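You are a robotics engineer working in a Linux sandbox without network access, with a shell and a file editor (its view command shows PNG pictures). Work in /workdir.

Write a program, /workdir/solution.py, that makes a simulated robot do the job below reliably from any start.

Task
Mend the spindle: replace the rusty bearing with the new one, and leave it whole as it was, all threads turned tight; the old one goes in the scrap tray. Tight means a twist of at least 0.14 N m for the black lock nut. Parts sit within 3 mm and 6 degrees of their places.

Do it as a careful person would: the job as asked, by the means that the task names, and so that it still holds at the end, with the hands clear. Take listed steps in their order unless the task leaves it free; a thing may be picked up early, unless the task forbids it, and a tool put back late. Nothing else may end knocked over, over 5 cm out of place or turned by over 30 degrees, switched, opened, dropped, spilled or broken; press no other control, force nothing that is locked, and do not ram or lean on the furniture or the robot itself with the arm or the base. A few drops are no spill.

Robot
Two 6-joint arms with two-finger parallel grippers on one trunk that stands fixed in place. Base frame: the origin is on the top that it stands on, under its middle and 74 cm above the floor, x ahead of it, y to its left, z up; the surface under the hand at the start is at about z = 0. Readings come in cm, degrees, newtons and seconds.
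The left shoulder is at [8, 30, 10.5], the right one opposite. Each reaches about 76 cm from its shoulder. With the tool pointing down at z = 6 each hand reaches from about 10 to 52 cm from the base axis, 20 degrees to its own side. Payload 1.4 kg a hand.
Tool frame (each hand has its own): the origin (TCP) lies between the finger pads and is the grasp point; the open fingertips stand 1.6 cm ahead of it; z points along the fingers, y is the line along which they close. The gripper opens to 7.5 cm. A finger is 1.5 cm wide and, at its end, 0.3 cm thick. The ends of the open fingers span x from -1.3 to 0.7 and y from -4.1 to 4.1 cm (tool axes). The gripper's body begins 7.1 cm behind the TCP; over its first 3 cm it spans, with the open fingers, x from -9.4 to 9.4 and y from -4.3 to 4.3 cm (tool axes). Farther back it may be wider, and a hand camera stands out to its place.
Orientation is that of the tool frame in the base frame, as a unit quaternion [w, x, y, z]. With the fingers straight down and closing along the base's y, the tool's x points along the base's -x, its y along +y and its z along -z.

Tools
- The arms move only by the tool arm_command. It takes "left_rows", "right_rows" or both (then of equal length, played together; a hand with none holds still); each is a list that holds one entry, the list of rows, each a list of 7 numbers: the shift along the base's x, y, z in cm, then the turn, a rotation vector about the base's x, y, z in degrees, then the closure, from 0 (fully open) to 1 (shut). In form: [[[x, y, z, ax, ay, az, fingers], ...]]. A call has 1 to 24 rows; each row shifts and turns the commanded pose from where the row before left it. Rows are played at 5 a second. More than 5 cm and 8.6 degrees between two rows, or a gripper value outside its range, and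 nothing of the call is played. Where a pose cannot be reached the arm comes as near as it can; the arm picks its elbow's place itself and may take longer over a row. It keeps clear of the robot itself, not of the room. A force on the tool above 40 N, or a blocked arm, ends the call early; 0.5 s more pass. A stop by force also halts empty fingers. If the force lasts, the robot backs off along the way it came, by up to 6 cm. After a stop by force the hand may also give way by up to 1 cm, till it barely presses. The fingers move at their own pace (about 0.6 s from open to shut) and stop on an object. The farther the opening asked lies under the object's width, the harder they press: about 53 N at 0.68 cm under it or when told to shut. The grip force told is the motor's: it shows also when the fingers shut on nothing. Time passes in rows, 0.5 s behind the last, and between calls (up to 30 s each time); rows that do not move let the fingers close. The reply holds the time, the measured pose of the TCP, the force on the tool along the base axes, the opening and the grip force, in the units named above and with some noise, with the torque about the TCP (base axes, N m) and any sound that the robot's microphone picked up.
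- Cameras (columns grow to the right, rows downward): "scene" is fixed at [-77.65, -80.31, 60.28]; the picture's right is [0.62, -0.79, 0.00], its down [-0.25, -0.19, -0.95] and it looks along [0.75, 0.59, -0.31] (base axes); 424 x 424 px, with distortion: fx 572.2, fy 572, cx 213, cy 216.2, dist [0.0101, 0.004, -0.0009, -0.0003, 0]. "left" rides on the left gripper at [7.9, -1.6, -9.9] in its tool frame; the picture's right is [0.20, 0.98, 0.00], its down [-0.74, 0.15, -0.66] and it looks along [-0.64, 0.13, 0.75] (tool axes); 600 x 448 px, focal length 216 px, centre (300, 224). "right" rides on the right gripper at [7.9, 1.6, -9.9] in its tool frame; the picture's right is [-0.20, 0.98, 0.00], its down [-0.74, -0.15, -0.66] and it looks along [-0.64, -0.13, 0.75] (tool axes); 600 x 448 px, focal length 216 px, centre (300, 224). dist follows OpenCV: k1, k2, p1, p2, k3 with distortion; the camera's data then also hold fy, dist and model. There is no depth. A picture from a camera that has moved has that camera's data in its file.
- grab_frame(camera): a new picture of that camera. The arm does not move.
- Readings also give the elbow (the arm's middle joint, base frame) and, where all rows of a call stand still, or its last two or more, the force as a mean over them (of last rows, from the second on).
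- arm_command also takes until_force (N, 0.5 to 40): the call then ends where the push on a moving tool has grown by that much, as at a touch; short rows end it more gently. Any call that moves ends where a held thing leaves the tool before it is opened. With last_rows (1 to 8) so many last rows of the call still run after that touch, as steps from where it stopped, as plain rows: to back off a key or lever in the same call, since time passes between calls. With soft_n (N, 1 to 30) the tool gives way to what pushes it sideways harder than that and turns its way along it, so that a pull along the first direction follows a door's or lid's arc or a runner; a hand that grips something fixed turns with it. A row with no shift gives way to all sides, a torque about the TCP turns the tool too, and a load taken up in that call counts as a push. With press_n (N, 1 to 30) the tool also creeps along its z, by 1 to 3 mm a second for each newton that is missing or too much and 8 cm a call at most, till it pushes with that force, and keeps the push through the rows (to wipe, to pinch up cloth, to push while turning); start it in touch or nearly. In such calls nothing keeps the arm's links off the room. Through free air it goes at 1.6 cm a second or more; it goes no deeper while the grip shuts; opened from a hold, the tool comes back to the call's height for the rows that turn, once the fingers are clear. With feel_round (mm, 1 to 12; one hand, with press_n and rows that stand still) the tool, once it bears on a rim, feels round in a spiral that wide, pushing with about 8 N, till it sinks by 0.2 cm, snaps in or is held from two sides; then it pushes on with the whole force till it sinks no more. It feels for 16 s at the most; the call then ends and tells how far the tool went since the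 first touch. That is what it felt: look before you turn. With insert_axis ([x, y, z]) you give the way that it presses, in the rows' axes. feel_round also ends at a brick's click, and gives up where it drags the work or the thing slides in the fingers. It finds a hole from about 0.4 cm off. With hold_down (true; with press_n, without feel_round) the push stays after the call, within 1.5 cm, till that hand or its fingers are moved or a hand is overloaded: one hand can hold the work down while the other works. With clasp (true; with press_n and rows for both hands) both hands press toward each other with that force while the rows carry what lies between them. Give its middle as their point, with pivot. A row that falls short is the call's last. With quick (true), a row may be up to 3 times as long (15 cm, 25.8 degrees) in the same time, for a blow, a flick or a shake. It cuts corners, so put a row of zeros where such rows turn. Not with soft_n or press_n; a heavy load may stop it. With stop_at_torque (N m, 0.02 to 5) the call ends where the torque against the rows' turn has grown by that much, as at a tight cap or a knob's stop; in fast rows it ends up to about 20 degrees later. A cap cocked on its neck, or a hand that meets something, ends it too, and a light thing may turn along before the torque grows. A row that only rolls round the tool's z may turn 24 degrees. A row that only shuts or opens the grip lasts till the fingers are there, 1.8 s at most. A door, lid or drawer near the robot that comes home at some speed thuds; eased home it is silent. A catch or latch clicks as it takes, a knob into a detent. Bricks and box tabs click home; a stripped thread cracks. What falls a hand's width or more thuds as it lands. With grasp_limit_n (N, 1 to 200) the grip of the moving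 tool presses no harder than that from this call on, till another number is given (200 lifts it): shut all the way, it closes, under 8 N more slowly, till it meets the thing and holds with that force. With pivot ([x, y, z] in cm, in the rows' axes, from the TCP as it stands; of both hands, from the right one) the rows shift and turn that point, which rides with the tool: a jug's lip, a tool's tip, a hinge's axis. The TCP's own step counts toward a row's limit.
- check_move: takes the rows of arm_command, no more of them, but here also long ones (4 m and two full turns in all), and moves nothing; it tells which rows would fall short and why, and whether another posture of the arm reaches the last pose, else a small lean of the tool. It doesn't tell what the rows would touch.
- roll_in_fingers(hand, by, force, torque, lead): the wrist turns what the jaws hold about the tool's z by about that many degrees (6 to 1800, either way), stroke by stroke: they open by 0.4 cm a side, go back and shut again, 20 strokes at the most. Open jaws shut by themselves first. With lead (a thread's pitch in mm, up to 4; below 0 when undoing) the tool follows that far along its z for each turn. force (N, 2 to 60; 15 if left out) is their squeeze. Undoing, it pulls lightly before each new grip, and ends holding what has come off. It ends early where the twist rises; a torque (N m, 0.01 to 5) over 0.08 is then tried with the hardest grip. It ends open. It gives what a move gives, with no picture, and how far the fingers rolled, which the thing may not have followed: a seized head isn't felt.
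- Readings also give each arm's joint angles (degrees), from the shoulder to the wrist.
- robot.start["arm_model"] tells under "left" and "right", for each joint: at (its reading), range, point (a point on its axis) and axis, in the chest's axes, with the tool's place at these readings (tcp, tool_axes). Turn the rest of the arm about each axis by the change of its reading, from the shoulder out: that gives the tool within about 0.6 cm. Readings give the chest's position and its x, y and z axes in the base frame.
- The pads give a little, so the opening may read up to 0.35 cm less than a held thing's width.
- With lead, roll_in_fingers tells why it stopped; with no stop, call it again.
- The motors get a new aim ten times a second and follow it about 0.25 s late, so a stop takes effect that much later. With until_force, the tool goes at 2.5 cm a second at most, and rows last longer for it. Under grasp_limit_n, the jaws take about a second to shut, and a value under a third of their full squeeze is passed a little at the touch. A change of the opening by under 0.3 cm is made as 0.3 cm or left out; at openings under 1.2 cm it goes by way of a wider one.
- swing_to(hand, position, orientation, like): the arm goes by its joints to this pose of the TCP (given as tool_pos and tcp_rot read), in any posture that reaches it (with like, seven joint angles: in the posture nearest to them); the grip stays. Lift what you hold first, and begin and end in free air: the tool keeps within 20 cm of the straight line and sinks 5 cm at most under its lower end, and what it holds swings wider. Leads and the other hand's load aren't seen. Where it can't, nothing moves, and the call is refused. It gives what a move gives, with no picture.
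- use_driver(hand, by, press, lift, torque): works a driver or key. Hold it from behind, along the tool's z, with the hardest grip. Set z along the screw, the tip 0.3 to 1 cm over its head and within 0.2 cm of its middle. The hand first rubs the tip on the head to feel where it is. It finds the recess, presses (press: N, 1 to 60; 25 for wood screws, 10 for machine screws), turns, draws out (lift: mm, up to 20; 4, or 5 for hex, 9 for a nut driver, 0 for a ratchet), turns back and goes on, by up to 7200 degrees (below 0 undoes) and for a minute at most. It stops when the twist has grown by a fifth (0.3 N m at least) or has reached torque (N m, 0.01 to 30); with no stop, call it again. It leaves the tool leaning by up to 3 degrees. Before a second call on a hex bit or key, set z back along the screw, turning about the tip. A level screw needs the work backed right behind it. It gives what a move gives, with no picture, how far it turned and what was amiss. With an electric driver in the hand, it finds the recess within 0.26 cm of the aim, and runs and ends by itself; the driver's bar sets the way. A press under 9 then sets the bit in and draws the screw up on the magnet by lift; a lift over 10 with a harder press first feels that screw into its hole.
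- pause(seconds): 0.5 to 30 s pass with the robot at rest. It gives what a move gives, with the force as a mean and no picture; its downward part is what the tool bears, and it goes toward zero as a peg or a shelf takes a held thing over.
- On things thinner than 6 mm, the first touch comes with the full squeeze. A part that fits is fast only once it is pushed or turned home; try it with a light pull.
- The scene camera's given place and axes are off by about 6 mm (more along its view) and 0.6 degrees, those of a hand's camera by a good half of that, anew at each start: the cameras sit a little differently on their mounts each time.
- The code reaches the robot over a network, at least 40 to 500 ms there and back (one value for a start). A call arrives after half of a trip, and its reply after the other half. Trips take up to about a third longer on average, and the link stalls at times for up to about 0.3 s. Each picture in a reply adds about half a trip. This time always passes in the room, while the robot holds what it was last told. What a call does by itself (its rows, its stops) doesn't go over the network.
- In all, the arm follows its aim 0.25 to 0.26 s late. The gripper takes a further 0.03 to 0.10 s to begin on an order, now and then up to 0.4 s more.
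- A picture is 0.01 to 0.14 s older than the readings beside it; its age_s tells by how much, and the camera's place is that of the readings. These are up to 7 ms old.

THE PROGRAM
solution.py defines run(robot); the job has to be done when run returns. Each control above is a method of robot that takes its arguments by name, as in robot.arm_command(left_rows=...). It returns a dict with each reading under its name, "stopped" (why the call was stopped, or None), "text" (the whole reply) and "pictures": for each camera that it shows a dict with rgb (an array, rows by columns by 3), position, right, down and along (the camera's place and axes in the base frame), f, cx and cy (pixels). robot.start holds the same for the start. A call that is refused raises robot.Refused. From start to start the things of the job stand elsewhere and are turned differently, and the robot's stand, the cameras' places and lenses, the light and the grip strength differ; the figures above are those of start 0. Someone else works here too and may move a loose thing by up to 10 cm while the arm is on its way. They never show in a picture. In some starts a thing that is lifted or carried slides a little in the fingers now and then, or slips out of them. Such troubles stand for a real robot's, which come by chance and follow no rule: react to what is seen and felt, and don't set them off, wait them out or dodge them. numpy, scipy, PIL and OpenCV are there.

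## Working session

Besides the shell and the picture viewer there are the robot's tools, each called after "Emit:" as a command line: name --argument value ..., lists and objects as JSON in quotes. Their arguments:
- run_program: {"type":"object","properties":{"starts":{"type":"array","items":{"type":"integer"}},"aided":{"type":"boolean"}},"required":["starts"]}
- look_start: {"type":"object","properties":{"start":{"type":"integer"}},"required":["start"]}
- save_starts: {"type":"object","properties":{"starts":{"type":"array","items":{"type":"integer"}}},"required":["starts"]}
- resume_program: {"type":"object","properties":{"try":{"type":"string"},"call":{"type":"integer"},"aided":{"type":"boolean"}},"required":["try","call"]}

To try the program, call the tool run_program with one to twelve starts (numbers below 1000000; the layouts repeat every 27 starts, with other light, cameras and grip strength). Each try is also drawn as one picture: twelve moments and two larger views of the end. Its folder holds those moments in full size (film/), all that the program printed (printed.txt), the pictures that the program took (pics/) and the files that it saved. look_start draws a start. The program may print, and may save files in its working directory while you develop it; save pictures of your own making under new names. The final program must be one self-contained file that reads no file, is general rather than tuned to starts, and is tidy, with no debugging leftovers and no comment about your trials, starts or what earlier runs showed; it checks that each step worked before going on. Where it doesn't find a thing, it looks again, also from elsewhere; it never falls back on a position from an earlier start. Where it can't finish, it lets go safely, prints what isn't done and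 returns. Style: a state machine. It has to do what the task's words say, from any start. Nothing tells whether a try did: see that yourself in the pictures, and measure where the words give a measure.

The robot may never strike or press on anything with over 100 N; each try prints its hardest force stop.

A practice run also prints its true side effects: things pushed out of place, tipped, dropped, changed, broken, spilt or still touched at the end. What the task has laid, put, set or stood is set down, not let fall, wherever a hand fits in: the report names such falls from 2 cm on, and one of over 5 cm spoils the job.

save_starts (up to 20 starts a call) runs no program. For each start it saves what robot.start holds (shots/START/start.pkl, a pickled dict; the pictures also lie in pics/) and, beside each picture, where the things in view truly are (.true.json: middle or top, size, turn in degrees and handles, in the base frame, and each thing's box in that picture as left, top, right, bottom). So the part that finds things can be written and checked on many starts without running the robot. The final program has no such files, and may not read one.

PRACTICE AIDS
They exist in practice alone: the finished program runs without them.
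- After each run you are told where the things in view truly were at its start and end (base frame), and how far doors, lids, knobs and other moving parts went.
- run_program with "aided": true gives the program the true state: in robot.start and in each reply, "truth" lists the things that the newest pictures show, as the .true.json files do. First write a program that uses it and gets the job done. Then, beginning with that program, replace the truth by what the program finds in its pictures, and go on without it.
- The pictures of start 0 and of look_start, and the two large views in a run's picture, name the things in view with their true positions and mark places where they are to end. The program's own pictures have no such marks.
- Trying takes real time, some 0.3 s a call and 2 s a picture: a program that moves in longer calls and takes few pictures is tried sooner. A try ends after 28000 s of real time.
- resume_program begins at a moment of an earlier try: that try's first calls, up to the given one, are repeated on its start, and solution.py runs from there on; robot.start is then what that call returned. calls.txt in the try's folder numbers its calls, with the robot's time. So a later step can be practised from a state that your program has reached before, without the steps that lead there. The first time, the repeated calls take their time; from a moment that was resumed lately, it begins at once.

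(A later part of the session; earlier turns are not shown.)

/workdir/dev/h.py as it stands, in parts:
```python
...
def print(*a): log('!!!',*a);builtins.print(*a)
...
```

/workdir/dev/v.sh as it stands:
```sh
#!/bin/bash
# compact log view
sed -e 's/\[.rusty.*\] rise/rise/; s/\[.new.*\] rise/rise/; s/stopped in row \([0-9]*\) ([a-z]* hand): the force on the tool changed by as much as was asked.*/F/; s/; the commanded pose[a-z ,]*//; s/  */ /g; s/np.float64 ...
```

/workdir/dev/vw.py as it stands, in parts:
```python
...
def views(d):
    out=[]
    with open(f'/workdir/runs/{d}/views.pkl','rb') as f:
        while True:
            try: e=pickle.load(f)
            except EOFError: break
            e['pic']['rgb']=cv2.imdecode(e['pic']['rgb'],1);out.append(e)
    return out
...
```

Emit:
run_program --starts '[84,85,86,87,88,89,90,91,92,93,94,95]'

```text
start 84: the program ran to its end; ended at 1055 s after 522 calls; force stops 0; side effects: none; picture: runs/035_start84/film.png
truly, at the start (base frame, cm): new bearing middle [4.9, 14.9, 0.7], turned -21.0 degrees; steel spacer sleeve middle [14.0, 5.0, 9.3], turned -90.0 degrees; red bearing middle [14.0, 5.0, 10.6], turned -90.0 degrees; black flinger ring middle [14.0, 5.0, 11.7], turned -90.0 degrees; toothed pulley middle [14.0, 5.0, 12.9], turned -90.0 degrees; brass thrust collar middle [14.0, 5.0, 14.1], turned -90.0 degrees; black lock nut middle [14.0, 5.0, 15.2], turned -90.0 degrees; rusty bearing middle [14.0, 5.0, 7.9], turned -90.0 degrees; scrap top [21.0, -25.0, 0.4], turned -90.0 degrees; scrap tray middle [21.0, -25.0, 1.5], turned -90.0 degrees; yellow-marked valve body middle [34.5, -43.0, 2.5], turned -90.0 degrees; oil can middle [47.0, 50.0, 9.3], turned -90.0 degrees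; leaflet middle [40.8, -3.0, 13.3], turned -82.0 degrees
truly, at the end (base frame, cm): new bearing middle [14.0, 5.0, 7.9], turned 8.0 degrees; steel spacer sleeve middle [14.0, 5.0, 9.3], turned -89.0 degrees; red bearing middle [14.0, 5.0, 10.6], turned -90.0 degrees; black flinger ring middle [14.0, 5.0, 11.7], turned -87.0 degrees; toothed pulley middle [14.0, 5.0, 12.9], turned -89.0 degrees; brass thrust collar middle [14.0, 5.0, 14.1], turned -89.0 degrees; black lock nut middle [14.0, 5.0, 15.2], turned 165.0 degrees; rusty bearing middle [20.8, -25.2, 1.1], turned 176.0 degrees; scrap top [21.0, -25.0, 0.4], turned -90.0 degrees; scrap tray middle [21.0, -25.0, 1.5], turned -90.0 degrees; yellow-marked valve body middle [34.5, -43.0, 2.5], turned -90.0 degrees; oil can middle [47.0, 50.0, 9.3], turned -90.0 degrees; leaflet middle [40.8, -3.0, 13.3], turned -82.0 degrees
pick: the new bearing is not where it was
The spindle is mended and the rusty bearing is in the scrap tray.

start 85: the program ran to its end; ended at 921 s after 525 calls; force stops 0; side effects: none; picture: runs/035_start85/film.png
truly, at the start (base frame, cm): new bearing middle [23.3, 3.6, 0.7], turned -91.0 degrees; steel spacer sleeve middle [14.0, -10.0, 9.3], turned -90.0 degrees; red bearing middle [14.0, -10.0, 10.6], turned -90.0 degrees; black flinger ring middle [14.0, -10.0, 11.7], turned -90.0 degrees; toothed pulley middle [14.0, -10.0, 12.9], turned -90.0 degrees; brass thrust collar middle [14.0, -10.0, 14.1], turned -90.0 degrees; black lock nut middle [14.0, -10.0, 15.2], turned -90.0 degrees; rusty bearing middle [14.0, -10.0, 7.9], turned -90.0 degrees; scrap top [21.0, -40.0, 0.4], turned -90.0 degrees; oil can middle [47.0, 35.0, 9.3], turned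 -90.0 degrees; scrap tray middle [21.0, -40.0, 1.5], turned -90.0 degrees; leaflet middle [42.8, -10.8, 13.3], turned -81.0 degrees; yellow-marked valve body middle [34.5, -58.0, 2.5], turned -90.0 degrees
truly, at the end (base frame, cm): new bearing middle [14.0, -10.0, 7.9], turned -114.0 degrees; steel spacer sleeve middle [14.0, -10.0, 9.3], turned -95.0 degrees; red bearing middle [14.0, -10.0, 10.6], turned -95.0 degrees; black flinger ring middle [14.0, -10.0, 11.7], turned -92.0 degrees; toothed pulley middle [14.0, -10.0, 12.9], turned -90.0 degrees; brass thrust collar middle [14.0, -10.0, 14.1], turned -91.0 degrees; black lock nut middle [14.0, -10.0, 15.2], turned 171.0 degrees; rusty bearing middle [20.6, -40.0, 1.1], turned 149.0 degrees; scrap top [21.0, -40.0, 0.4], turned -90.0 degrees; scrap tray middle [21.0, -40.0, 1.5], turned -90.0 degrees; oil can middle [47.0, 35.0, 9.3], turned -90.0 degrees; leaflet middle [42.8, -10.8, 13.3], turned -81.0 degrees; yellow-marked valve body middle [34.5, -58.0, 2.5], turned -90.0 degrees
The spindle is mended and the rusty bearing is in the scrap tray.

start 86: the program ran to its end; ended at 894 s after 499 calls; force stops 0; side effects: none; picture: runs/035_start86/film.png
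truly, at the start (base frame, cm): new bearing middle [17.4, 18.2, 0.7], turned 57.0 degrees; steel spacer sleeve middle [14.0, 5.0, 9.3], turned -90.0 degrees; red bearing middle [14.0, 5.0, 10.6], turned -90.0 degrees; black flinger ring middle [14.0, 5.0, 11.7], turned -90.0 degrees; toothed pulley middle [14.0, 5.0, 12.9], turned -90.0 degrees; brass thrust collar middle [14.0, 5.0, 14.1], turned -90.0 degrees; black lock nut middle [14.0, 5.0, 15.2], turned -90.0 degrees; rusty bearing middle [14.0, 5.0, 7.9], turned -90.0 degrees; scrap top [21.0, -25.0, 0.4], turned -90.0 degrees; yellow-marked valve body middle [34.5, -43.0, 2.5], turned -90.0 degrees; oil can middle [47.0, 50.0, 9.3], turned -90.0 degrees; scrap tray middle [21.0, -25.0, 1.5], turned -90.0 degrees; leaflet middle [45.5, 0.4, 13.3], turned -92.0 degrees
truly, at the end (base frame, cm): new bearing middle [14.0, 5.0, 7.9], turned -4.0 degrees; steel spacer sleeve middle [14.0, 5.0, 9.3], turned -88.0 degrees; red bearing middle [14.0, 5.0, 10.6], turned -89.0 degrees; black flinger ring middle [14.0, 5.0, 11.7], turned -89.0 degrees; toothed pulley middle [14.0, 5.0, 12.9], turned -89.0 degrees; brass thrust collar middle [14.0, 5.0, 14.1], turned -87.0 degrees; black lock nut middle [14.0, 5.0, 15.2], turned -58.0 degrees; rusty bearing middle [20.9, -25.0, 1.1], turned 177.0 degrees; scrap top [21.0, -25.0, 0.4], turned -90.0 degrees; scrap tray middle [21.0, -25.0, 1.5], turned -90.0 degrees; yellow-marked valve body middle [34.5, -43.0, 2.5], turned -90.0 degrees; oil can middle [47.0, 50.0, 9.3], turned -90.0 degrees; leaflet middle [45.5, 0.4, 13.3], turned -92.0 degrees
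The spindle is mended and the rusty bearing is in the scrap tray.

start 87: the program ran to its end; ended at 1114 s after 536 calls; force stops 0; side effects: none; picture: runs/035_start87/film.png
truly, at the start (base frame, cm): new bearing middle [20.1, 17.6, 0.7], turned 180.0 degrees; steel spacer sleeve middle [14.0, -5.0, 9.3], turned -90.0 degrees; red bearing middle [14.0, -5.0, 10.6], turned -90.0 degrees; black flinger ring middle [14.0, -5.0, 11.7], turned -90.0 degrees; toothed pulley middle [14.0, -5.0, 12.9], turned -90.0 degrees; brass thrust collar middle [14.0, -5.0, 14.1], turned -90.0 degrees; black lock nut middle [14.0, -5.0, 15.2], turned -90.0 degrees; rusty bearing middle [14.0, -5.0, 7.9], turned -90.0 degrees; scrap top [21.0, -35.0, 0.4], turned -90.0 degrees; oil can middle [47.0, 40.0, 9.3], turned -90.0 degrees; scrap tray middle [21.0, -35.0, 1.5], turned -90.0 degrees; yellow-marked valve body middle [34.5, -53.0, 2.5], turned -90.0 degrees; leaflet middle [45.5, -4.2, 13.3], turned -82.0 degrees
truly, at the end (base frame, cm): new bearing middle [14.0, -5.0, 7.9], turned 121.0 degrees; steel spacer sleeve middle [14.0, -5.0, 9.3], turned -93.0 degrees; red bearing middle [14.0, -5.0, 10.6], turned -94.0 degrees; black flinger ring middle [14.0, -5.0, 11.7], turned -94.0 degrees; toothed pulley middle [14.0, -5.0, 12.9], turned -107.0 degrees; brass thrust collar middle [14.0, -5.0, 14.1], turned -107.0 degrees; black lock nut middle [14.0, -5.0, 15.2], turned 166.0 degrees; rusty bearing middle [20.5, -34.9, 1.1], turned 154.0 degrees; scrap top [21.0, -35.0, 0.4], turned -90.0 degrees; scrap tray middle [21.0, -35.0, 1.5], turned -90.0 degrees; oil can middle [47.0, 40.0, 9.3], turned -90.0 degrees; yellow-marked valve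 body middle [34.5, -53.0, 2.5], turned -90.0 degrees; leaflet middle [45.5, -4.2, 13.3], turned -82.0 degrees
The spindle is mended and the rusty bearing is in the scrap tray.

start 88: the program ran to its end; ended at 1089 s after 538 calls; force stops 0; side effects: none; picture: runs/035_start88/film.png
truly, at the start (base frame, cm): new bearing middle [17.6, 7.9, 0.7], turned -54.0 degrees; steel spacer sleeve middle [14.0, -10.0, 9.3], turned -90.0 degrees; red bearing middle [14.0, -10.0, 10.6], turned -90.0 degrees; black flinger ring middle [14.0, -10.0, 11.7], turned -90.0 degrees; toothed pulley middle [14.0, -10.0, 12.9], turned -90.0 degrees; brass thrust collar middle [14.0, -10.0, 14.1], turned -90.0 degrees; black lock nut middle [14.0, -10.0, 15.2], turned -90.0 degrees; rusty bearing middle [14.0, -10.0, 7.9], turned -90.0 degrees; scrap top [21.0, -40.0, 0.4], turned -90.0 degrees; oil can middle [47.0, 35.0, 9.3], turned -90.0 degrees; scrap tray middle [21.0, -40.0, 1.5], turned -90.0 degrees; leaflet middle [47.7, -4.0, 13.3], turned -79.0 degrees; yellow-marked valve body middle [34.5, -58.0, 2.5], turned -90.0 degrees
truly, at the end (base frame, cm): new bearing middle [14.0, -10.0, 7.9], turned -68.0 degrees; steel spacer sleeve middle [14.0, -10.0, 9.3], turned -31.0 degrees; red bearing middle [14.0, -10.0, 10.6], turned -88.0 degrees; black flinger ring middle [14.0, -10.0, 11.7], turned -92.0 degrees; toothed pulley middle [14.0, -10.0, 12.9], turned -91.0 degrees; brass thrust collar middle [14.0, -10.0, 14.1], turned -92.0 degrees; black lock nut middle [14.0, -10.0, 15.2], turned -54.0 degrees; rusty bearing middle [20.2, -39.8, 1.1], turned 153.0 degrees; scrap top [21.0, -40.0, 0.4], turned -90.0 degrees; scrap tray middle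 [21.0, -40.0, 1.5], turned -90.0 degrees; oil can middle [47.0, 35.0, 9.3], turned -90.0 degrees; yellow-marked valve body middle [34.5, -58.0, 2.5], turned -90.0 degrees; leaflet middle [47.7, -4.0, 13.3], turned -79.0 degrees
take_off: the fingers did not get round the lock nut
take_off: the fingers did not get round the flinger ring
The spindle is mended and the rusty bearing is in the scrap tray.

start 89: the program ran to its end; ended at 908 s after 496 calls; force stops 0; side effects: none; picture: runs/035_start89/film.png
truly, at the start (base frame, cm): steel spacer sleeve middle [14.0, -5.0, 9.3], turned -90.0 degrees; red bearing middle [14.0, -5.0, 10.6], turned -90.0 degrees; black flinger ring middle [14.0, -5.0, 11.7], turned -90.0 degrees; toothed pulley middle [14.0, -5.0, 12.9], turned -90.0 degrees; brass thrust collar middle [14.0, -5.0, 14.1], turned -90.0 degrees; black lock nut middle [14.0, -5.0, 15.2], turned -90.0 degrees; rusty bearing middle [14.0, -5.0, 7.9], turned -90.0 degrees; scrap top [21.0, -35.0, 0.4], turned -90.0 degrees; oil can middle [47.0, 40.0, 9.3], turned -90.0 degrees; scrap tray middle [21.0, -35.0, 1.5], turned -90.0 degrees; yellow-marked valve body middle [34.5, -53.0, 2.5], turned -90.0 degrees; leaflet middle [46.6, -3.9, 13.3], turned -79.0 degrees
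truly, at the end (base frame, cm): new bearing middle [14.0, -5.0, 7.9], turned -39.0 degrees; steel spacer sleeve middle [14.0, -5.0, 9.3], turned -96.0 degrees; red bearing middle [14.0, -5.0, 10.6], turned -126.0 degrees; black flinger ring middle [14.0, -5.0, 11.7], turned -126.0 degrees; toothed pulley middle [14.0, -5.0, 12.9], turned -139.0 degrees; brass thrust collar middle [14.0, -5.0, 14.1], turned -131.0 degrees; black lock nut middle [14.0, -5.0, 15.2], turned 176.0 degrees; rusty bearing middle [20.7, -35.0, 1.1], turned 152.0 degrees; scrap top [21.0, -35.0, 0.4], turned -90.0 degrees; scrap tray middle [21.0, -35.0, 1.5], turned -90.0 degrees; oil can middle [47.0, 40.0, 9.3], turned -90.0 degrees; yellow-marked valve body middle [34.5, -53.0, 2.5], turned -90.0 degrees; leaflet middle [46.6, -3.9, 13.3], turned -79.0 degrees
pick: the toothed pulley is not where it was
The spindle is mended and the rusty bearing is in the scrap tray.

start 90: the program ran to its end; ended at 1026 s after 524 calls; force stops 0; side effects: none; picture: runs/035_start90/film.png
truly, at the start (base frame, cm): new bearing middle [10.5, 15.0, 0.7], turned -56.0 degrees; steel spacer sleeve middle [14.0, -5.0, 9.3], turned -90.0 degrees; red bearing middle [14.0, -5.0, 10.6], turned -90.0 degrees; black flinger ring middle [14.0, -5.0, 11.7], turned -90.0 degrees; toothed pulley middle [14.0, -5.0, 12.9], turned -90.0 degrees; brass thrust collar middle [14.0, -5.0, 14.1], turned -90.0 degrees; black lock nut middle [14.0, -5.0, 15.2], turned -90.0 degrees; rusty bearing middle [14.0, -5.0, 7.9], turned -90.0 degrees; scrap top [21.0, -35.0, 0.4], turned -90.0 degrees; oil can middle [47.0, 40.0, 9.3], turned -90.0 degrees; scrap tray middle [21.0, -35.0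, 1.5], turned -90.0 degrees; yellow-marked valve body middle [34.5, -53.0, 2.5], turned -90.0 degrees; leaflet middle [41.5, 3.0, 13.3], turned -94.0 degrees
truly, at the end (base frame, cm): new bearing middle [14.0, -5.0, 7.9], turned -95.0 degrees; steel spacer sleeve middle [14.0, -5.0, 9.3], turned -92.0 degrees; red bearing middle [14.0, -5.0, 10.6], turned -91.0 degrees; black flinger ring middle [14.0, -5.0, 11.7], turned -94.0 degrees; toothed pulley middle [14.0, -5.0, 12.9], turned -92.0 degrees; brass thrust collar middle [14.0, -5.0, 14.1], turned -92.0 degrees; black lock nut middle [14.0, -5.0, 15.2], turned 163.0 degrees; rusty bearing middle [20.6, -35.0, 1.1], turned 143.0 degrees; scrap top [21.0, -35.0, 0.4], turned -90.0 degrees; scrap tray middle [21.0, -35.0, 1.5], turned -90.0 degrees; oil can middle [47.8, 40.1, 9.3], turned -103.0 degrees; yellow-marked valve body middle [34.5, -53.0, 2.5], turned -90.0 degrees; leaflet middle [41.5, 3.0, 13.3], turned -94.0 degrees
pick: the spacer sleeve is not where it was
The spindle is mended and the rusty bearing is in the scrap tray.

start 91: the program ran to its end; ended at 1149 s after 508 calls; force stops 0; side effects: none; picture: runs/035_start91/film.png
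truly, at the start (base frame, cm): new bearing middle [27.1, 1.3, 0.7], turned -159.0 degrees; steel spacer sleeve middle [14.0, -5.0, 9.3], turned -90.0 degrees; red bearing middle [14.0, -5.0, 10.6], turned -90.0 degrees; black flinger ring middle [14.0, -5.0, 11.7], turned -90.0 degrees; toothed pulley middle [14.0, -5.0, 12.9], turned -90.0 degrees; brass thrust collar middle [14.0, -5.0, 14.1], turned -90.0 degrees; black lock nut middle [14.0, -5.0, 15.2], turned -90.0 degrees; rusty bearing middle [14.0, -5.0, 7.9], turned -90.0 degrees; scrap top [21.0, -35.0, 0.4], turned -90.0 degrees; oil can middle [47.0, 40.0, 9.3], turned -90.0 degrees; scrap tray middle [21.0, -35.0, 1.5], turned -90.0 degrees; yellow-marked valve body middle [34.5, -53.0, 2.5], turned -90.0 degrees; leaflet middle [45.3, -4.5, 13.3], turned -83.0 degrees
truly, at the end (base frame, cm): new bearing middle [14.0, -5.0, 7.9], turned 170.0 degrees; steel spacer sleeve middle [14.0, -5.0, 9.3], turned -101.0 degrees; red bearing middle [14.0, -5.0, 10.6], turned -102.0 degrees; black flinger ring middle [14.0, -5.0, 11.7], turned -126.0 degrees; toothed pulley middle [14.0, -5.0, 12.9], turned -143.0 degrees; brass thrust collar middle [14.0, -5.0, 14.1], turned -144.0 degrees; black lock nut middle [14.0, -5.0, 15.2], turned -58.0 degrees; rusty bearing middle [20.5, -34.9, 1.1], turned 156.0 degrees; scrap top [21.0, -35.0, 0.4], turned -90.0 degrees; scrap tray middle [21.0, -35.0, 1.5], turned -90.0 degrees; oil can middle [47.0, 40.0, 9.3], turned -90.0 degrees; yellow-marked valve body middle [34.5, -53.0, 2.5], turned -90.0 degrees; leaflet middle [45.3, -4.5, 13.3], turned -83.0 degrees
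The spindle is mended and the rusty bearing is in the scrap tray.

start 92: the program ran to its end; ended at 861 s after 474 calls; force stops 0; side effects: none; picture: runs/035_start92/film.png
truly, at the start (base frame, cm): new bearing middle [21.2, 34.8, 0.7], turned -89.0 degrees; steel spacer sleeve middle [14.0, 5.0, 9.3], turned -90.0 degrees; red bearing middle [14.0, 5.0, 10.6], turned -90.0 degrees; black flinger ring middle [14.0, 5.0, 11.7], turned -90.0 degrees; toothed pulley middle [14.0, 5.0, 12.9], turned -90.0 degrees; brass thrust collar middle [14.0, 5.0, 14.1], turned -90.0 degrees; black lock nut middle [14.0, 5.0, 15.2], turned -90.0 degrees; rusty bearing middle [14.0, 5.0, 7.9], turned -90.0 degrees; scrap top [21.0, -25.0, 0.4], turned -90.0 degrees; scrap tray middle [21.0, -25.0, 1.5], turned -90.0 degrees; yellow-marked valve body middle [34.5, -43.0, 2.5], turned -90.0 degrees; oil can middle [47.0, 50.0, 9.3], turned -90.0 degrees; leaflet middle [46.7, -3.8, 13.3], turned -97.0 degrees
truly, at the end (base frame, cm): new bearing middle [14.0, 5.0, 7.9], turned 148.0 degrees; black flinger ring middle [14.0, 5.0, 11.7], turned -88.0 degrees; toothed pulley middle [14.0, 5.0, 12.9], turned -90.0 degrees; brass thrust collar middle [14.0, 5.0, 14.1], turned -89.0 degrees; black lock nut middle [14.0, 5.0, 15.2], turned -56.0 degrees; rusty bearing middle [21.1, -25.4, 1.1], turned -170.0 degrees; scrap top [21.0, -25.0, 0.4], turned -90.0 degrees; scrap tray middle [21.0, -25.0, 1.5], turned -90.0 degrees; yellow-marked valve body middle [34.5, -43.0, 2.5], turned -90.0 degrees; oil can middle [47.0, 50.0, 9.3], turned -90.0 degrees; leaflet middle [46.7, -3.8, 13.3], turned -97.0 degrees
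The spindle is mended and the rusty bearing is in the scrap tray.

start 93: the program ran to its end; ended at 1133 s after 571 calls; force stops 0; side effects: none; picture: runs/035_start93/film.png
truly, at the start (base frame, cm): new bearing middle [13.7, 23.9, 0.7], turned -85.0 degrees; steel spacer sleeve middle [14.0, 5.0, 9.3], turned -90.0 degrees; red bearing middle [14.0, 5.0, 10.6], turned -90.0 degrees; black flinger ring middle [14.0, 5.0, 11.7], turned -90.0 degrees; toothed pulley middle [14.0, 5.0, 12.9], turned -90.0 degrees; brass thrust collar middle [14.0, 5.0, 14.1], turned -90.0 degrees; black lock nut middle [14.0, 5.0, 15.2], turned -90.0 degrees; rusty bearing middle [14.0, 5.0, 7.9], turned -90.0 degrees; scrap top [21.0, -25.0, 0.4], turned -90.0 degrees; yellow-marked valve body middle [34.5, -43.0, 2.5], turned -90.0 degrees; leaflet middle [44.9, 17.0, 13.3], turned -92.0 degrees; scrap tray middle [21.0, -25.0, 1.5], turned -90.0 degrees; oil can middle [47.0, 50.0, 9.3], turned -90.0 degrees
truly, at the end (base frame, cm): new bearing middle [14.0, 5.0, 7.9], turned -151.0 degrees; steel spacer sleeve middle [14.0, 5.0, 9.3], turned -88.0 degrees; red bearing middle [14.0, 5.0, 10.6], turned -69.0 degrees; black flinger ring middle [14.0, 5.0, 11.7], turned -71.0 degrees; toothed pulley middle [14.0, 5.0, 12.9], turned -71.0 degrees; brass thrust collar middle [14.0, 5.0, 14.1], turned -71.0 degrees; black lock nut middle [14.0, 5.0, 15.2], turned -54.0 degrees; rusty bearing middle [20.7, -25.2, 1.1], turned -169.0 degrees; scrap top [21.0, -25.0, 0.4], turned -90.0 degrees; scrap tray middle [21.0, -25.0, 1.5], turned -90.0 degrees; yellow-marked valve body middle [34.5, -43.0, 2.5], turned -90.0 degrees; leaflet middle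 [44.9, 17.0, 13.3], turned -92.0 degrees; oil can middle [47.0, 50.0, 9.3], turned -90.0 degrees
The spindle is mended and the rusty bearing is in the scrap tray.

start 94: the program ran to its end; ended at 946 s after 501 calls; force stops 0; side effects: none; picture: runs/035_start94/film.png
truly, at the start (base frame, cm): steel spacer sleeve middle [14.0, 5.0, 9.3], turned -90.0 degrees; red bearing middle [14.0, 5.0, 10.6], turned -90.0 degrees; black flinger ring middle [14.0, 5.0, 11.7], turned -90.0 degrees; toothed pulley middle [14.0, 5.0, 12.9], turned -90.0 degrees; brass thrust collar middle [14.0, 5.0, 14.1], turned -90.0 degrees; black lock nut middle [14.0, 5.0, 15.2], turned -90.0 degrees; rusty bearing middle [14.0, 5.0, 7.9], turned -90.0 degrees; scrap top [21.0, -25.0, 0.4], turned -90.0 degrees; yellow-marked valve body middle [34.5, -43.0, 2.5], turned -90.0 degrees; scrap tray middle [21.0, -25.0, 1.5], turned -90.0 degrees; oil can middle [47.0, 50.0, 9.3], turned -90.0 degrees; leaflet middle [42.0, -5.2, 13.3], turned -100.0 degrees
truly, at the end (base frame, cm): new bearing middle [14.0, 5.0, 7.9], turned 126.0 degrees; black flinger ring middle [14.0, 5.0, 11.7], turned -89.0 degrees; toothed pulley middle [14.0, 5.0, 12.9], turned -90.0 degrees; brass thrust collar middle [14.0, 5.0, 14.1], turned -88.0 degrees; black lock nut middle [14.0, 5.0, 15.2], turned 168.0 degrees; rusty bearing middle [20.9, -25.1, 1.1], turned 174.0 degrees; scrap top [21.0, -25.0, 0.4], turned -90.0 degrees; scrap tray middle [21.0, -25.0, 1.5], turned -90.0 degrees; yellow-marked valve body middle [34.5, -43.0, 2.5], turned -90.0 degrees; leaflet middle [42.0, -5.2, 13.3], turned -100.0 degrees; oil can middle [47.0, 50.0, 9.3], turned -90.0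 degrees
The spindle is mended and the rusty bearing is in the scrap tray.

start 95: the program ran to its end; ended at 945 s after 520 calls; force stops 0; side effects: none; picture: runs/035_start95/film.png
truly, at the start (base frame, cm): new bearing middle [9.6, 12.6, 0.7], turned 36.0 degrees; steel spacer sleeve middle [14.0, -5.0, 9.3], turned -90.0 degrees; red bearing middle [14.0, -5.0, 10.6], turned -90.0 degrees; black flinger ring middle [14.0, -5.0, 11.7], turned -90.0 degrees; toothed pulley middle [14.0, -5.0, 12.9], turned -90.0 degrees; brass thrust collar middle [14.0, -5.0, 14.1], turned -90.0 degrees; black lock nut middle [14.0, -5.0, 15.2], turned -90.0 degrees; rusty bearing middle [14.0, -5.0, 7.9], turned -90.0 degrees; scrap top [21.0, -35.0, 0.4], turned -90.0 degrees; oil can middle [47.0, 40.0, 9.3], turned -90.0 degrees; scrap tray middle [21.0, -35.0, 1.5], turned -90.0 degrees; yellow-marked valve body middle [34.5, -53.0, 2.5], turned -90.0 degrees; leaflet middle [45.0, -3.7, 13.3], turned -89.0 degrees
truly, at the end (base frame, cm): new bearing middle [14.0, -5.0, 7.9], turned 15.0 degrees; steel spacer sleeve middle [14.0, -5.0, 9.3], turned -89.0 degrees; red bearing middle [14.0, -5.0, 10.6], turned -89.0 degrees; black flinger ring middle [14.0, -5.0, 11.7], turned -89.0 degrees; toothed pulley middle [14.0, -5.0, 12.9], turned -89.0 degrees; brass thrust collar middle [14.0, -5.0, 14.1], turned -71.0 degrees; black lock nut middle [14.0, -5.0, 15.2], turned 163.0 degrees; rusty bearing middle [20.6, -35.1, 1.1], turned 162.0 degrees; scrap top [21.0, -35.0, 0.4], turned -90.0 degrees; scrap tray middle [21.0, -35.0, 1.5], turned -90.0 degrees; oil can middle [47.0, 40.0, 9.3], turned -90.0 degrees; yellow-marked valve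 body middle [34.5, -53.0, 2.5], turned -90.0 degrees; leaflet middle [45.0, -3.7, 13.3], turned -89.0 degrees
pick: the thrust collar is not where it was
The spindle is mended and the rusty bearing is in the scrap tray.
```

```bash
cd /workdir && dev/v.sh runs/035_start90/log.txt | cut -c1-200 | grep -E "==|plan|!!!|match|STOP" | head -150
```

```text
== retract call 0 t 0.0 left rise 0.00 load None cpu 1
== find_spindle call 6 t 13.8 left rise 0.00 load None cpu 1
== calibrate call 10 t 32.2 left rise 0.00 load None cpu 25
 match 20 new bearing [10.73 14.28 -0.01] from [10.46 13.84 0.] rate 0.96 sup 0.87/190 
== calibrate call 24 t 66.3 left rise 0.00 load None cpu 26
== unscrew call 39 t 93.8 right rise 0.00 load None cpu 28
== take_off call 72 t 202.7 right rise 0.90 load None cpu 29
== park call 81 t 219.6 left rise 0.00 load lock nut cpu 29
 plan (array([21., 10., 0.]), (0.0)) call 82
 match 91 lock nut [20.59 10.52 -0.11] from [20.98 10.15 0.08] rate 0.82 sup 0.64/95 
== take_off call 91 t 237.2 left rise 0.00 load None cpu 30
== park call 100 t 252.7 left rise 0.00 load thrust collar cpu 31
 plan (array([30.5, 34.5, 0.]), (0.0)) call 101
 match 112 thrust collar [30.57 34.55 -0.31] from [30.7 34.51 -0.34] rate 0.85 sup 0.47/88 
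== take_off call 112 t 275.4 left rise 0.00 load None cpu 31
== park call 122 t 293.9 left rise 0.00 load toothed pulley cpu 32
 plan (array([28., 42., 0.]), (0.0)) call 123
 match 134 toothed pulley [27.85 42.03 -0.18] from [27.92 42.01 -0.3] rate 0.89 sup 0.72/112 
== take_off call 134 t 316.9 left rise 0.00 load None cpu 33
== park call 143 t 335.9 left rise 0.00 load flinger ring cpu 33
 plan (array([23. , 48.5, 0.]), (0.0)) call 144
 match 154 flinger ring [22.75 48.23 -0.32] from [22.83 48.26 -0.21] rate 0.81 sup 0.65/116 
== take_off call 154 t 357.8 left rise 0.00 load None cpu 34
== park call 163 t 377.6 left rise 0.00 load red bearing cpu 35
 plan (array([26. , 16.5, 0.]), (0.0)) call 164
 match 173 red bearing [25.87 16.46 -0.24] from [25.96 16.49 -0.24] rate 0.84 sup 0.71/177 
== take_off call 173 t 396.0 left rise 0.00 load None cpu 35
== park call 182 t 415.5 left rise 0.00 load spacer sleeve cpu 36
 plan (array([35., 45., 0.]), (0.0)) call 183
 match 195 spacer sleeve [34.73 44.97 -0.56] from [34.87 44.87 -0.46] rate 0.73 sup 0.58/90 
== take_off call 195 t 440.1 left rise 0.00 load None cpu 37
== scrap call 205 t 463.9 right [] rise 0.00 load rusty bearing cpu 37
 plan (array([0. , 0. , 0.4]), (-35.0)) call 208
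 match 222 rusty bearing [19.85 -35.02 0.07] from [19.94 -35.08 0.03] rate 0.84 sup 0.87/191 
== pick call 222 t 490.1 right [] rise 0.00 load None cpu 39
 plan (25, (35.0)) call 227
 match 229 new bearing [10.57 14.8 -0.17] from [10.73 14.28 -0.01] rate 0.83 sup 0.70/191 
 match 231 new bearing [10.55 14.85 -0.11] from [10.57 14.8 -0.17] rate 0.83 sup 0.70/191 
== put_on call 236 t 510.9 left [] rise 0.00 load new bearing cpu 40
== pick call 257 t 545.7 left rise 0.00 load None cpu 41
 plan (25, (0.0)) call 258
 match 261 spacer sleeve [34.7 44.92 -0.65] from [34.73 44.97 -0.56] rate 0.74 sup 0.59/90 
 match 263 spacer sleeve None from [34.7 44.92 -0.65] rate 0.06 sup 0.59/90 
!!! pick: the spacer sleeve is not where it was
== recover call 263 t 556.5 left rise 0.00 load None cpu 41
== find_part call 265 t 560.4 left rise 0.00 load None cpu 41
 match 267 spacer sleeve [40.73 48.17 -0.29] from [40.23 47.95 0.] rate 0.64 sup 0.68/90 
== pick call 267 t 562.2 left rise 0.00 load None cpu 41
 plan (25, (0.0)) call 268
 match 270 spacer sleeve [40.95 48.41 -0.46] from [40.73 48.17 -0.29] rate 0.75 sup 0.59/90 
 match 272 spacer sleeve [41.13 48.51 -0.51] from [40.95 48.41 -0.46] rate 0.69 sup 0.58/90 
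== put_on call 282 t 582.7 left rise 0.00 load spacer sleeve cpu 42
== pick call 304 t 620.6 left rise 0.00 load None cpu 43
 plan (25, (0.0)) call 305
 match 307 red bearing [25.95 16.56 -0.26] from [25.87 16.46 -0.24] rate 0.84 sup 0.68/177 
 match 309 red bearing [25.87 16.49 -0.23] from [25.95 16.56 -0.26] rate 0.84 sup 0.65/177 
== put_on call 314 t 635.7 left rise 0.00 load red bearing cpu 43
== pick call 333 t 667.0 left rise 0.00 load None cpu 45
 plan (25, (0.0)) call 334
 match 337 flinger ring [22.8 48.21 -0.4] from [22.75 48.23 -0.32] rate 0.83 sup 0.70/116 
 match 339 flinger ring [22.87 48.15 -0.38] from [22.8 48.21 -0.4] rate 0.80 sup 0.63/116 
== put_on call 349 t 692.0 left rise 0.00 load flinger ring cpu 45
== pick call 370 t 725.5 left rise 0.00 load None cpu 46
 plan (25, (0.0)) call 371
 match 374 toothed pulley [27.81 42.03 -0.2] from [27.85 42.03 -0.18] rate 0.90 sup 0.80/113 
 match 376 toothed pulley [27.93 41.83 -0.23] from [27.81 42.03 -0.2] rate 0.85 sup 0.72/113 
== put_on call 383 t 745.5 left rise 0.00 load toothed pulley cpu 47
== pick call 397 t 770.1 left rise 0.00 load None cpu 48
 plan (25, (0.0)) call 398
 match 401 thrust collar [30.48 34.63 -0.26] from [30.57 34.55 -0.31] rate 0.85 sup 0.73/89 
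 match 403 thrust collar [30.47 34.59 -0.31] from [30.48 34.63 -0.26] rate 0.79 sup 0.41/88 
== put_on call 409 t 789.0 left rise 0.00 load thrust collar cpu 48
== pick call 425 t 813.1 left rise 0.00 load None cpu 49
 plan (25, (0.0)) call 426
 match 428 lock nut [20.73 10.5 -0.29] from [20.59 10.52 -0.11] rate 0.82 sup 0.64/95 
 match 430 lock nut [20.89 10.09 -0.48] from [20.73 10.5 -0.29] rate 0.79 sup 0.57/96 
== put_on call 439 t 832.7 left rise 0.00 load lock nut cpu 50
== screw call 454 t 854.1 left rise 0.90 load None cpu 51
 STOP 507 stopped in row 18 (right hand): the torque grew by the amount asked[]
== tighten call 510 t 1000.5 right rise 0.10 load None cpu 52
== finish call 523 t 1021.8 right rise 0.00 load None cpu 52
!!! The spindle is mended and the rusty bearing is in the scrap tray.
```

View /workdir/runs/035_start90/film.png

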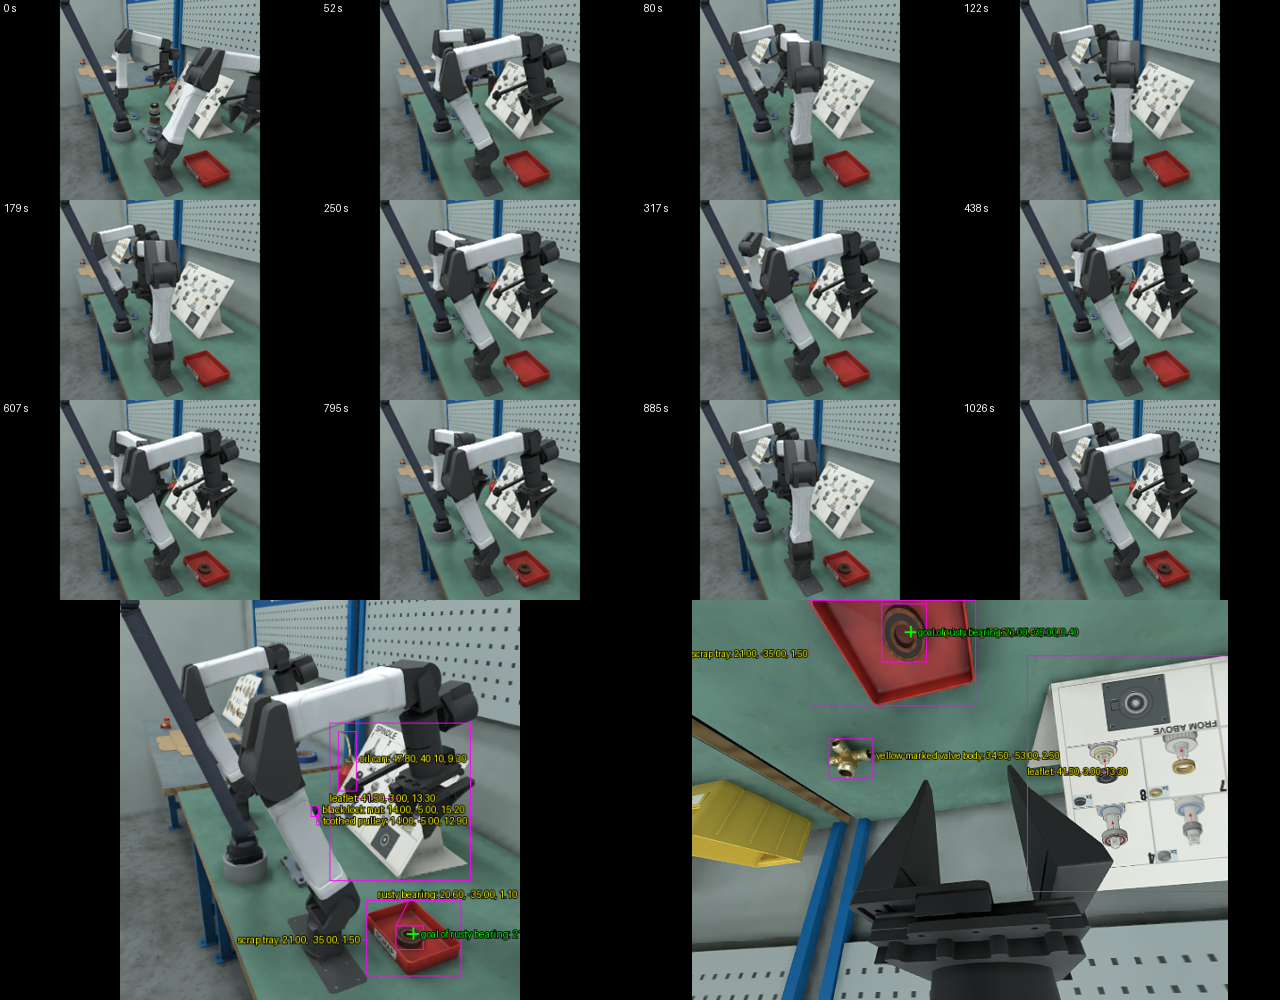

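```bash
cd /workdir && cat dev/vw.py dev/load.py; python3 - <<'E'
import pickle,sys
sys.path.insert(0,'.')
f=open('runs/035_start90/views.pkl','rb')
L=[]
try:
    while 1: L.append(pickle.load(f))
except EOFError: pass
print([(e['n'],e['state'][:5]) for e in L if 170<e['n']<345])
E
```

```text
exec(open('/workdir/dev/load.py').read())
def views(d):
    out=[]
    with open(f'/workdir/runs/{d}/views.pkl','rb') as f:
        while True:
            try: e=pickle.load(f)
            except EOFError: break
            e['pic']['rgb']=cv2.imdecode(e['pic']['rgb'],1);out.append(e)
    return out
PARTS={p.name:p for p in MENDED+[RUSTY]}
def mkview(e):
    load=e['load'] and Load(PARTS[e['load'][0]],Pose(*e['load'][1:]))
    return View(e['pic'],Pose(*e['cam']),Pose(*e['mount']),e['w'],load)
if __name__=='__main__' and len(sys.argv)>2:
    vs=views(sys.argv[1]);ns=[int(a) for a in sys.argv[2:]]
    cv2.imwrite('/tmp/v.png',tile([crop(e['pic']['rgb'],0,0,600,448,1,label='%d %s %s'%(e['n'],e['hand'],e['state'])) for e in vs if e['n'] in ns],2 if len(ns)<5 else 3))
import pickle,glob,sys
exec(''.join(open(f).read() for f in sorted(glob.glob('/workdir/src/*.py'))))
np.set_printoptions(precision=2,suppress=True,linewidth=220)
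class Rb:
    def __init__(s,n): s.start=pickle.load(open(f'/workdir/shots/{n}/start.pkl','rb'))
def tile(ims,cols):
    h=max(i.shape[0] for i in ims);w=max(i.shape[1] for i in ims)
    M=np.zeros((h*((len(ims)+cols-1)//cols),w*cols,3),np.uint8)
    for k,i in enumerate(ims): M[h*(k//cols):h*(k//cols)+i.shape[0],w*(k%cols):w*(k%cols)+i.shape[1]]=i
    return M
def crop(rgb,x0,y0,w,h,sc,pts=(),label='',gamma=1):
    x0=int(np.clip(x0,0,rgb.shape[1]-w));y0=int(np.clip(y0,0,rgb.shape[0]-h))
    im=cv2.resize((255*(np.asarray(rgb)[y0:y0+h,x0:x0+w,::-1]/255.)**gamma).astype(np.uint8),None,fx=sc,fy=sc,interpolation=cv2.INTER_CUBIC)
    for u in pts: cv2.circle(im,tuple(int(v) for v in np.round((u-[x0,y0]+.5)*sc-.5)),1,(0,255,255),-1)
    cv2.putText(im,label,(3,12),0,.4,(0,0,255),1)
    return im
[(173, 'park'), (175, 'take_'), (177, 'take_'), (182, 'take_'), (186, 'park'), (195, 'park'), (198, 'take_'), (200, 'take_'), (205, 'take_'), (211, 'scrap'), (213, 'scrap'), (222, 'scrap'), (229, 'pick'), (231, 'pick'), (236, 'pick'), (238, 'put_o'), (242, 'put_o'), (257, 'put_o'), (261, 'pick'), (263, 'pick'), (267, 'find_'), (270, 'pick'), (272, 'pick'), (282, 'pick'), (285, 'put_o'), (291, 'put_o'), (304, 'put_o'), (307, 'pick'), (309, 'pick'), (314, 'pick'), (316, 'put_o'), (320, 'put_o'), (333, 'put_o'), (337, 'pick'), (339, 'pick')]
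```

```bash
cd /workdir && python3 dev/vw.py 035_start90 186 261 267 270 272 282; dev/v.sh runs/035_start90/log.txt | cut -c1-200 | sed -n '/call 257/,/call 304/p'
```

```text
== pick call 257 t 545.7 left rise 0.00 load None cpu 41
 plan (25, (0.0)) call 258
 match 261 spacer sleeve [34.7 44.92 -0.65] from [34.73 44.97 -0.56] rate 0.74 sup 0.59/90 
 match 263 spacer sleeve None from [34.7 44.92 -0.65] rate 0.06 sup 0.59/90 
!!! pick: the spacer sleeve is not where it was
== recover call 263 t 556.5 left rise 0.00 load None cpu 41
 slide 265 True 25 miss [-0.27 -0.19 -0.52] tcp [33.67 44.28 4.48] lag [0.21 0.35 0.9] F [-0.1 0. -2.4] w 5.62/0
== find_part call 265 t 560.4 left rise 0.00 load None cpu 41
 match 267 spacer sleeve [40.73 48.17 -0.29] from [40.23 47.95 0.] rate 0.64 sup 0.68/90 
== pick call 267 t 562.2 left rise 0.00 load None cpu 41
 plan (25, (0.0)) call 268
 match 270 spacer sleeve [40.95 48.41 -0.46] from [40.73 48.17 -0.29] rate 0.75 sup 0.59/90 
 match 272 spacer sleeve [41.13 48.51 -0.51] from [40.95 48.41 -0.46] rate 0.69 sup 0.58/90 
 settle 274 2 miss [0.01 -0.07 -0.35]
 slide 275 True 12 miss [0.11 -0.16 0.26] tcp [40.78 48.1 1.68] lag [-0.24 0.11 -0.75] F [-2.5 -0.3 4.3] w 4.80/0
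 settle 279 4 miss [0.09 -0.02 0.29]
 grip spacer sleeve dw -0.22 [0.35 -0. 1.53] pitch 25.4
 held 282 True rate 0.62 sup 0.60/70 [0.12 0.03 0.16 -0.91] p [0.17 0.03 1.43] pitch 24.5 load [40.82 48.61 1.91] lag [0.26 0.33 1.22] F [1.3 -0.9 -2.8] w 2.78/52 
== put_on call 282 t 582.7 left rise 0.00 load spacer sleeve cpu 42
 spindle 285 True sup 0.66/454 [0.02 -0.01 -0.02 0.1 -0.08 0.03] S [14.25 -5.34 -0.02]
 held 285 True rate 0.71 sup 0.65/71 [-0.03 -0.02 0.05 -1.42] p [0.18 0.01 1.37] pitch 23.0 load-S [-0.19 0.47 16.38] lag [-0.06 -0.13 0.24] F [-1.4 2.1 -2.4] w 2.78/52 
 settle 290 5 miss [-0.06 -0.06 -0.1]
 spindle 291 True sup 0.65/448 [-0.02 -0.04 -0.02 0.03 -0.03 0.01] S [14.25 -5.34 -0.01]
 held 291 True rate 0.68 sup 0.72/71 [-0.08 -0.02 0.04 0.1] p [0.23 -0.01 1.3] pitch 23.1 load-S [-0.12 -0.01 16.57] lag [-0.05 0.31 0.89] F [0.1 0.9 -2.3] w 2.78/52 
 settle 294 3 miss [-0.03 -0.02 -0.12]
 slide 295 True None miss [0.11 -0.07 -0.23] load-S [0.1 -0.06 14.74] lag [0.24 0.21 0.62] F [1. -3.8 2.4] w 2.78/52
 slide 296 True None miss [-0.16 -0.15 -0.22] load-S [-0.18 -0.15 13.32] lag [-0.17 0.16 0.52] F [2.1 -3.6 2.2] w 2.78/52
 slide 297 True None miss [0.07 -0.08 -0.01] load-S [0.07 -0.09 12.11] lag [0.18 0.3 0.32] F [-0.1 -3.7 3.1] w 2.78/52
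 slide 298 True None miss [-0.07 -0.12 0.18] load-S [-0.07 -0.13 11.09] lag [0.05 0.12 0.19] F [0.9 -3.8 2.1] w 2.78/52
 slide 299 True None miss [0.04 -0.09 -0.1] load-S [0.04 -0.1 9.79] lag [0.22 0.26 0.29] F [0.6 -3.9 0.9] w 2.78/52
 slide 300 True None miss [0.06 -0.12 0.06] load-S [0.05 -0.13 8.66] lag [0.19 0.25 -0.64] F [-0.3 -0.7 4.4] w 2.78/52
 release load-S [0.05 -0.13 8.66] lag [0.19 0.25 -0.64] F [-0.3 -0.7 4.4] w 2.78/52 lag6 0.4 Tz -0.04
 spindle 304 True sup 0.64/514 [-0.07 -0.04 0.03 -0.02 0.01 -0.12] S [14.25 -5.34 -0.01]
 shaft 304 spacer sleeve [0. 0. 8.5] rate 0.68 
== pick call 304 t 620.6 left rise 0.00 load None cpu 43
```

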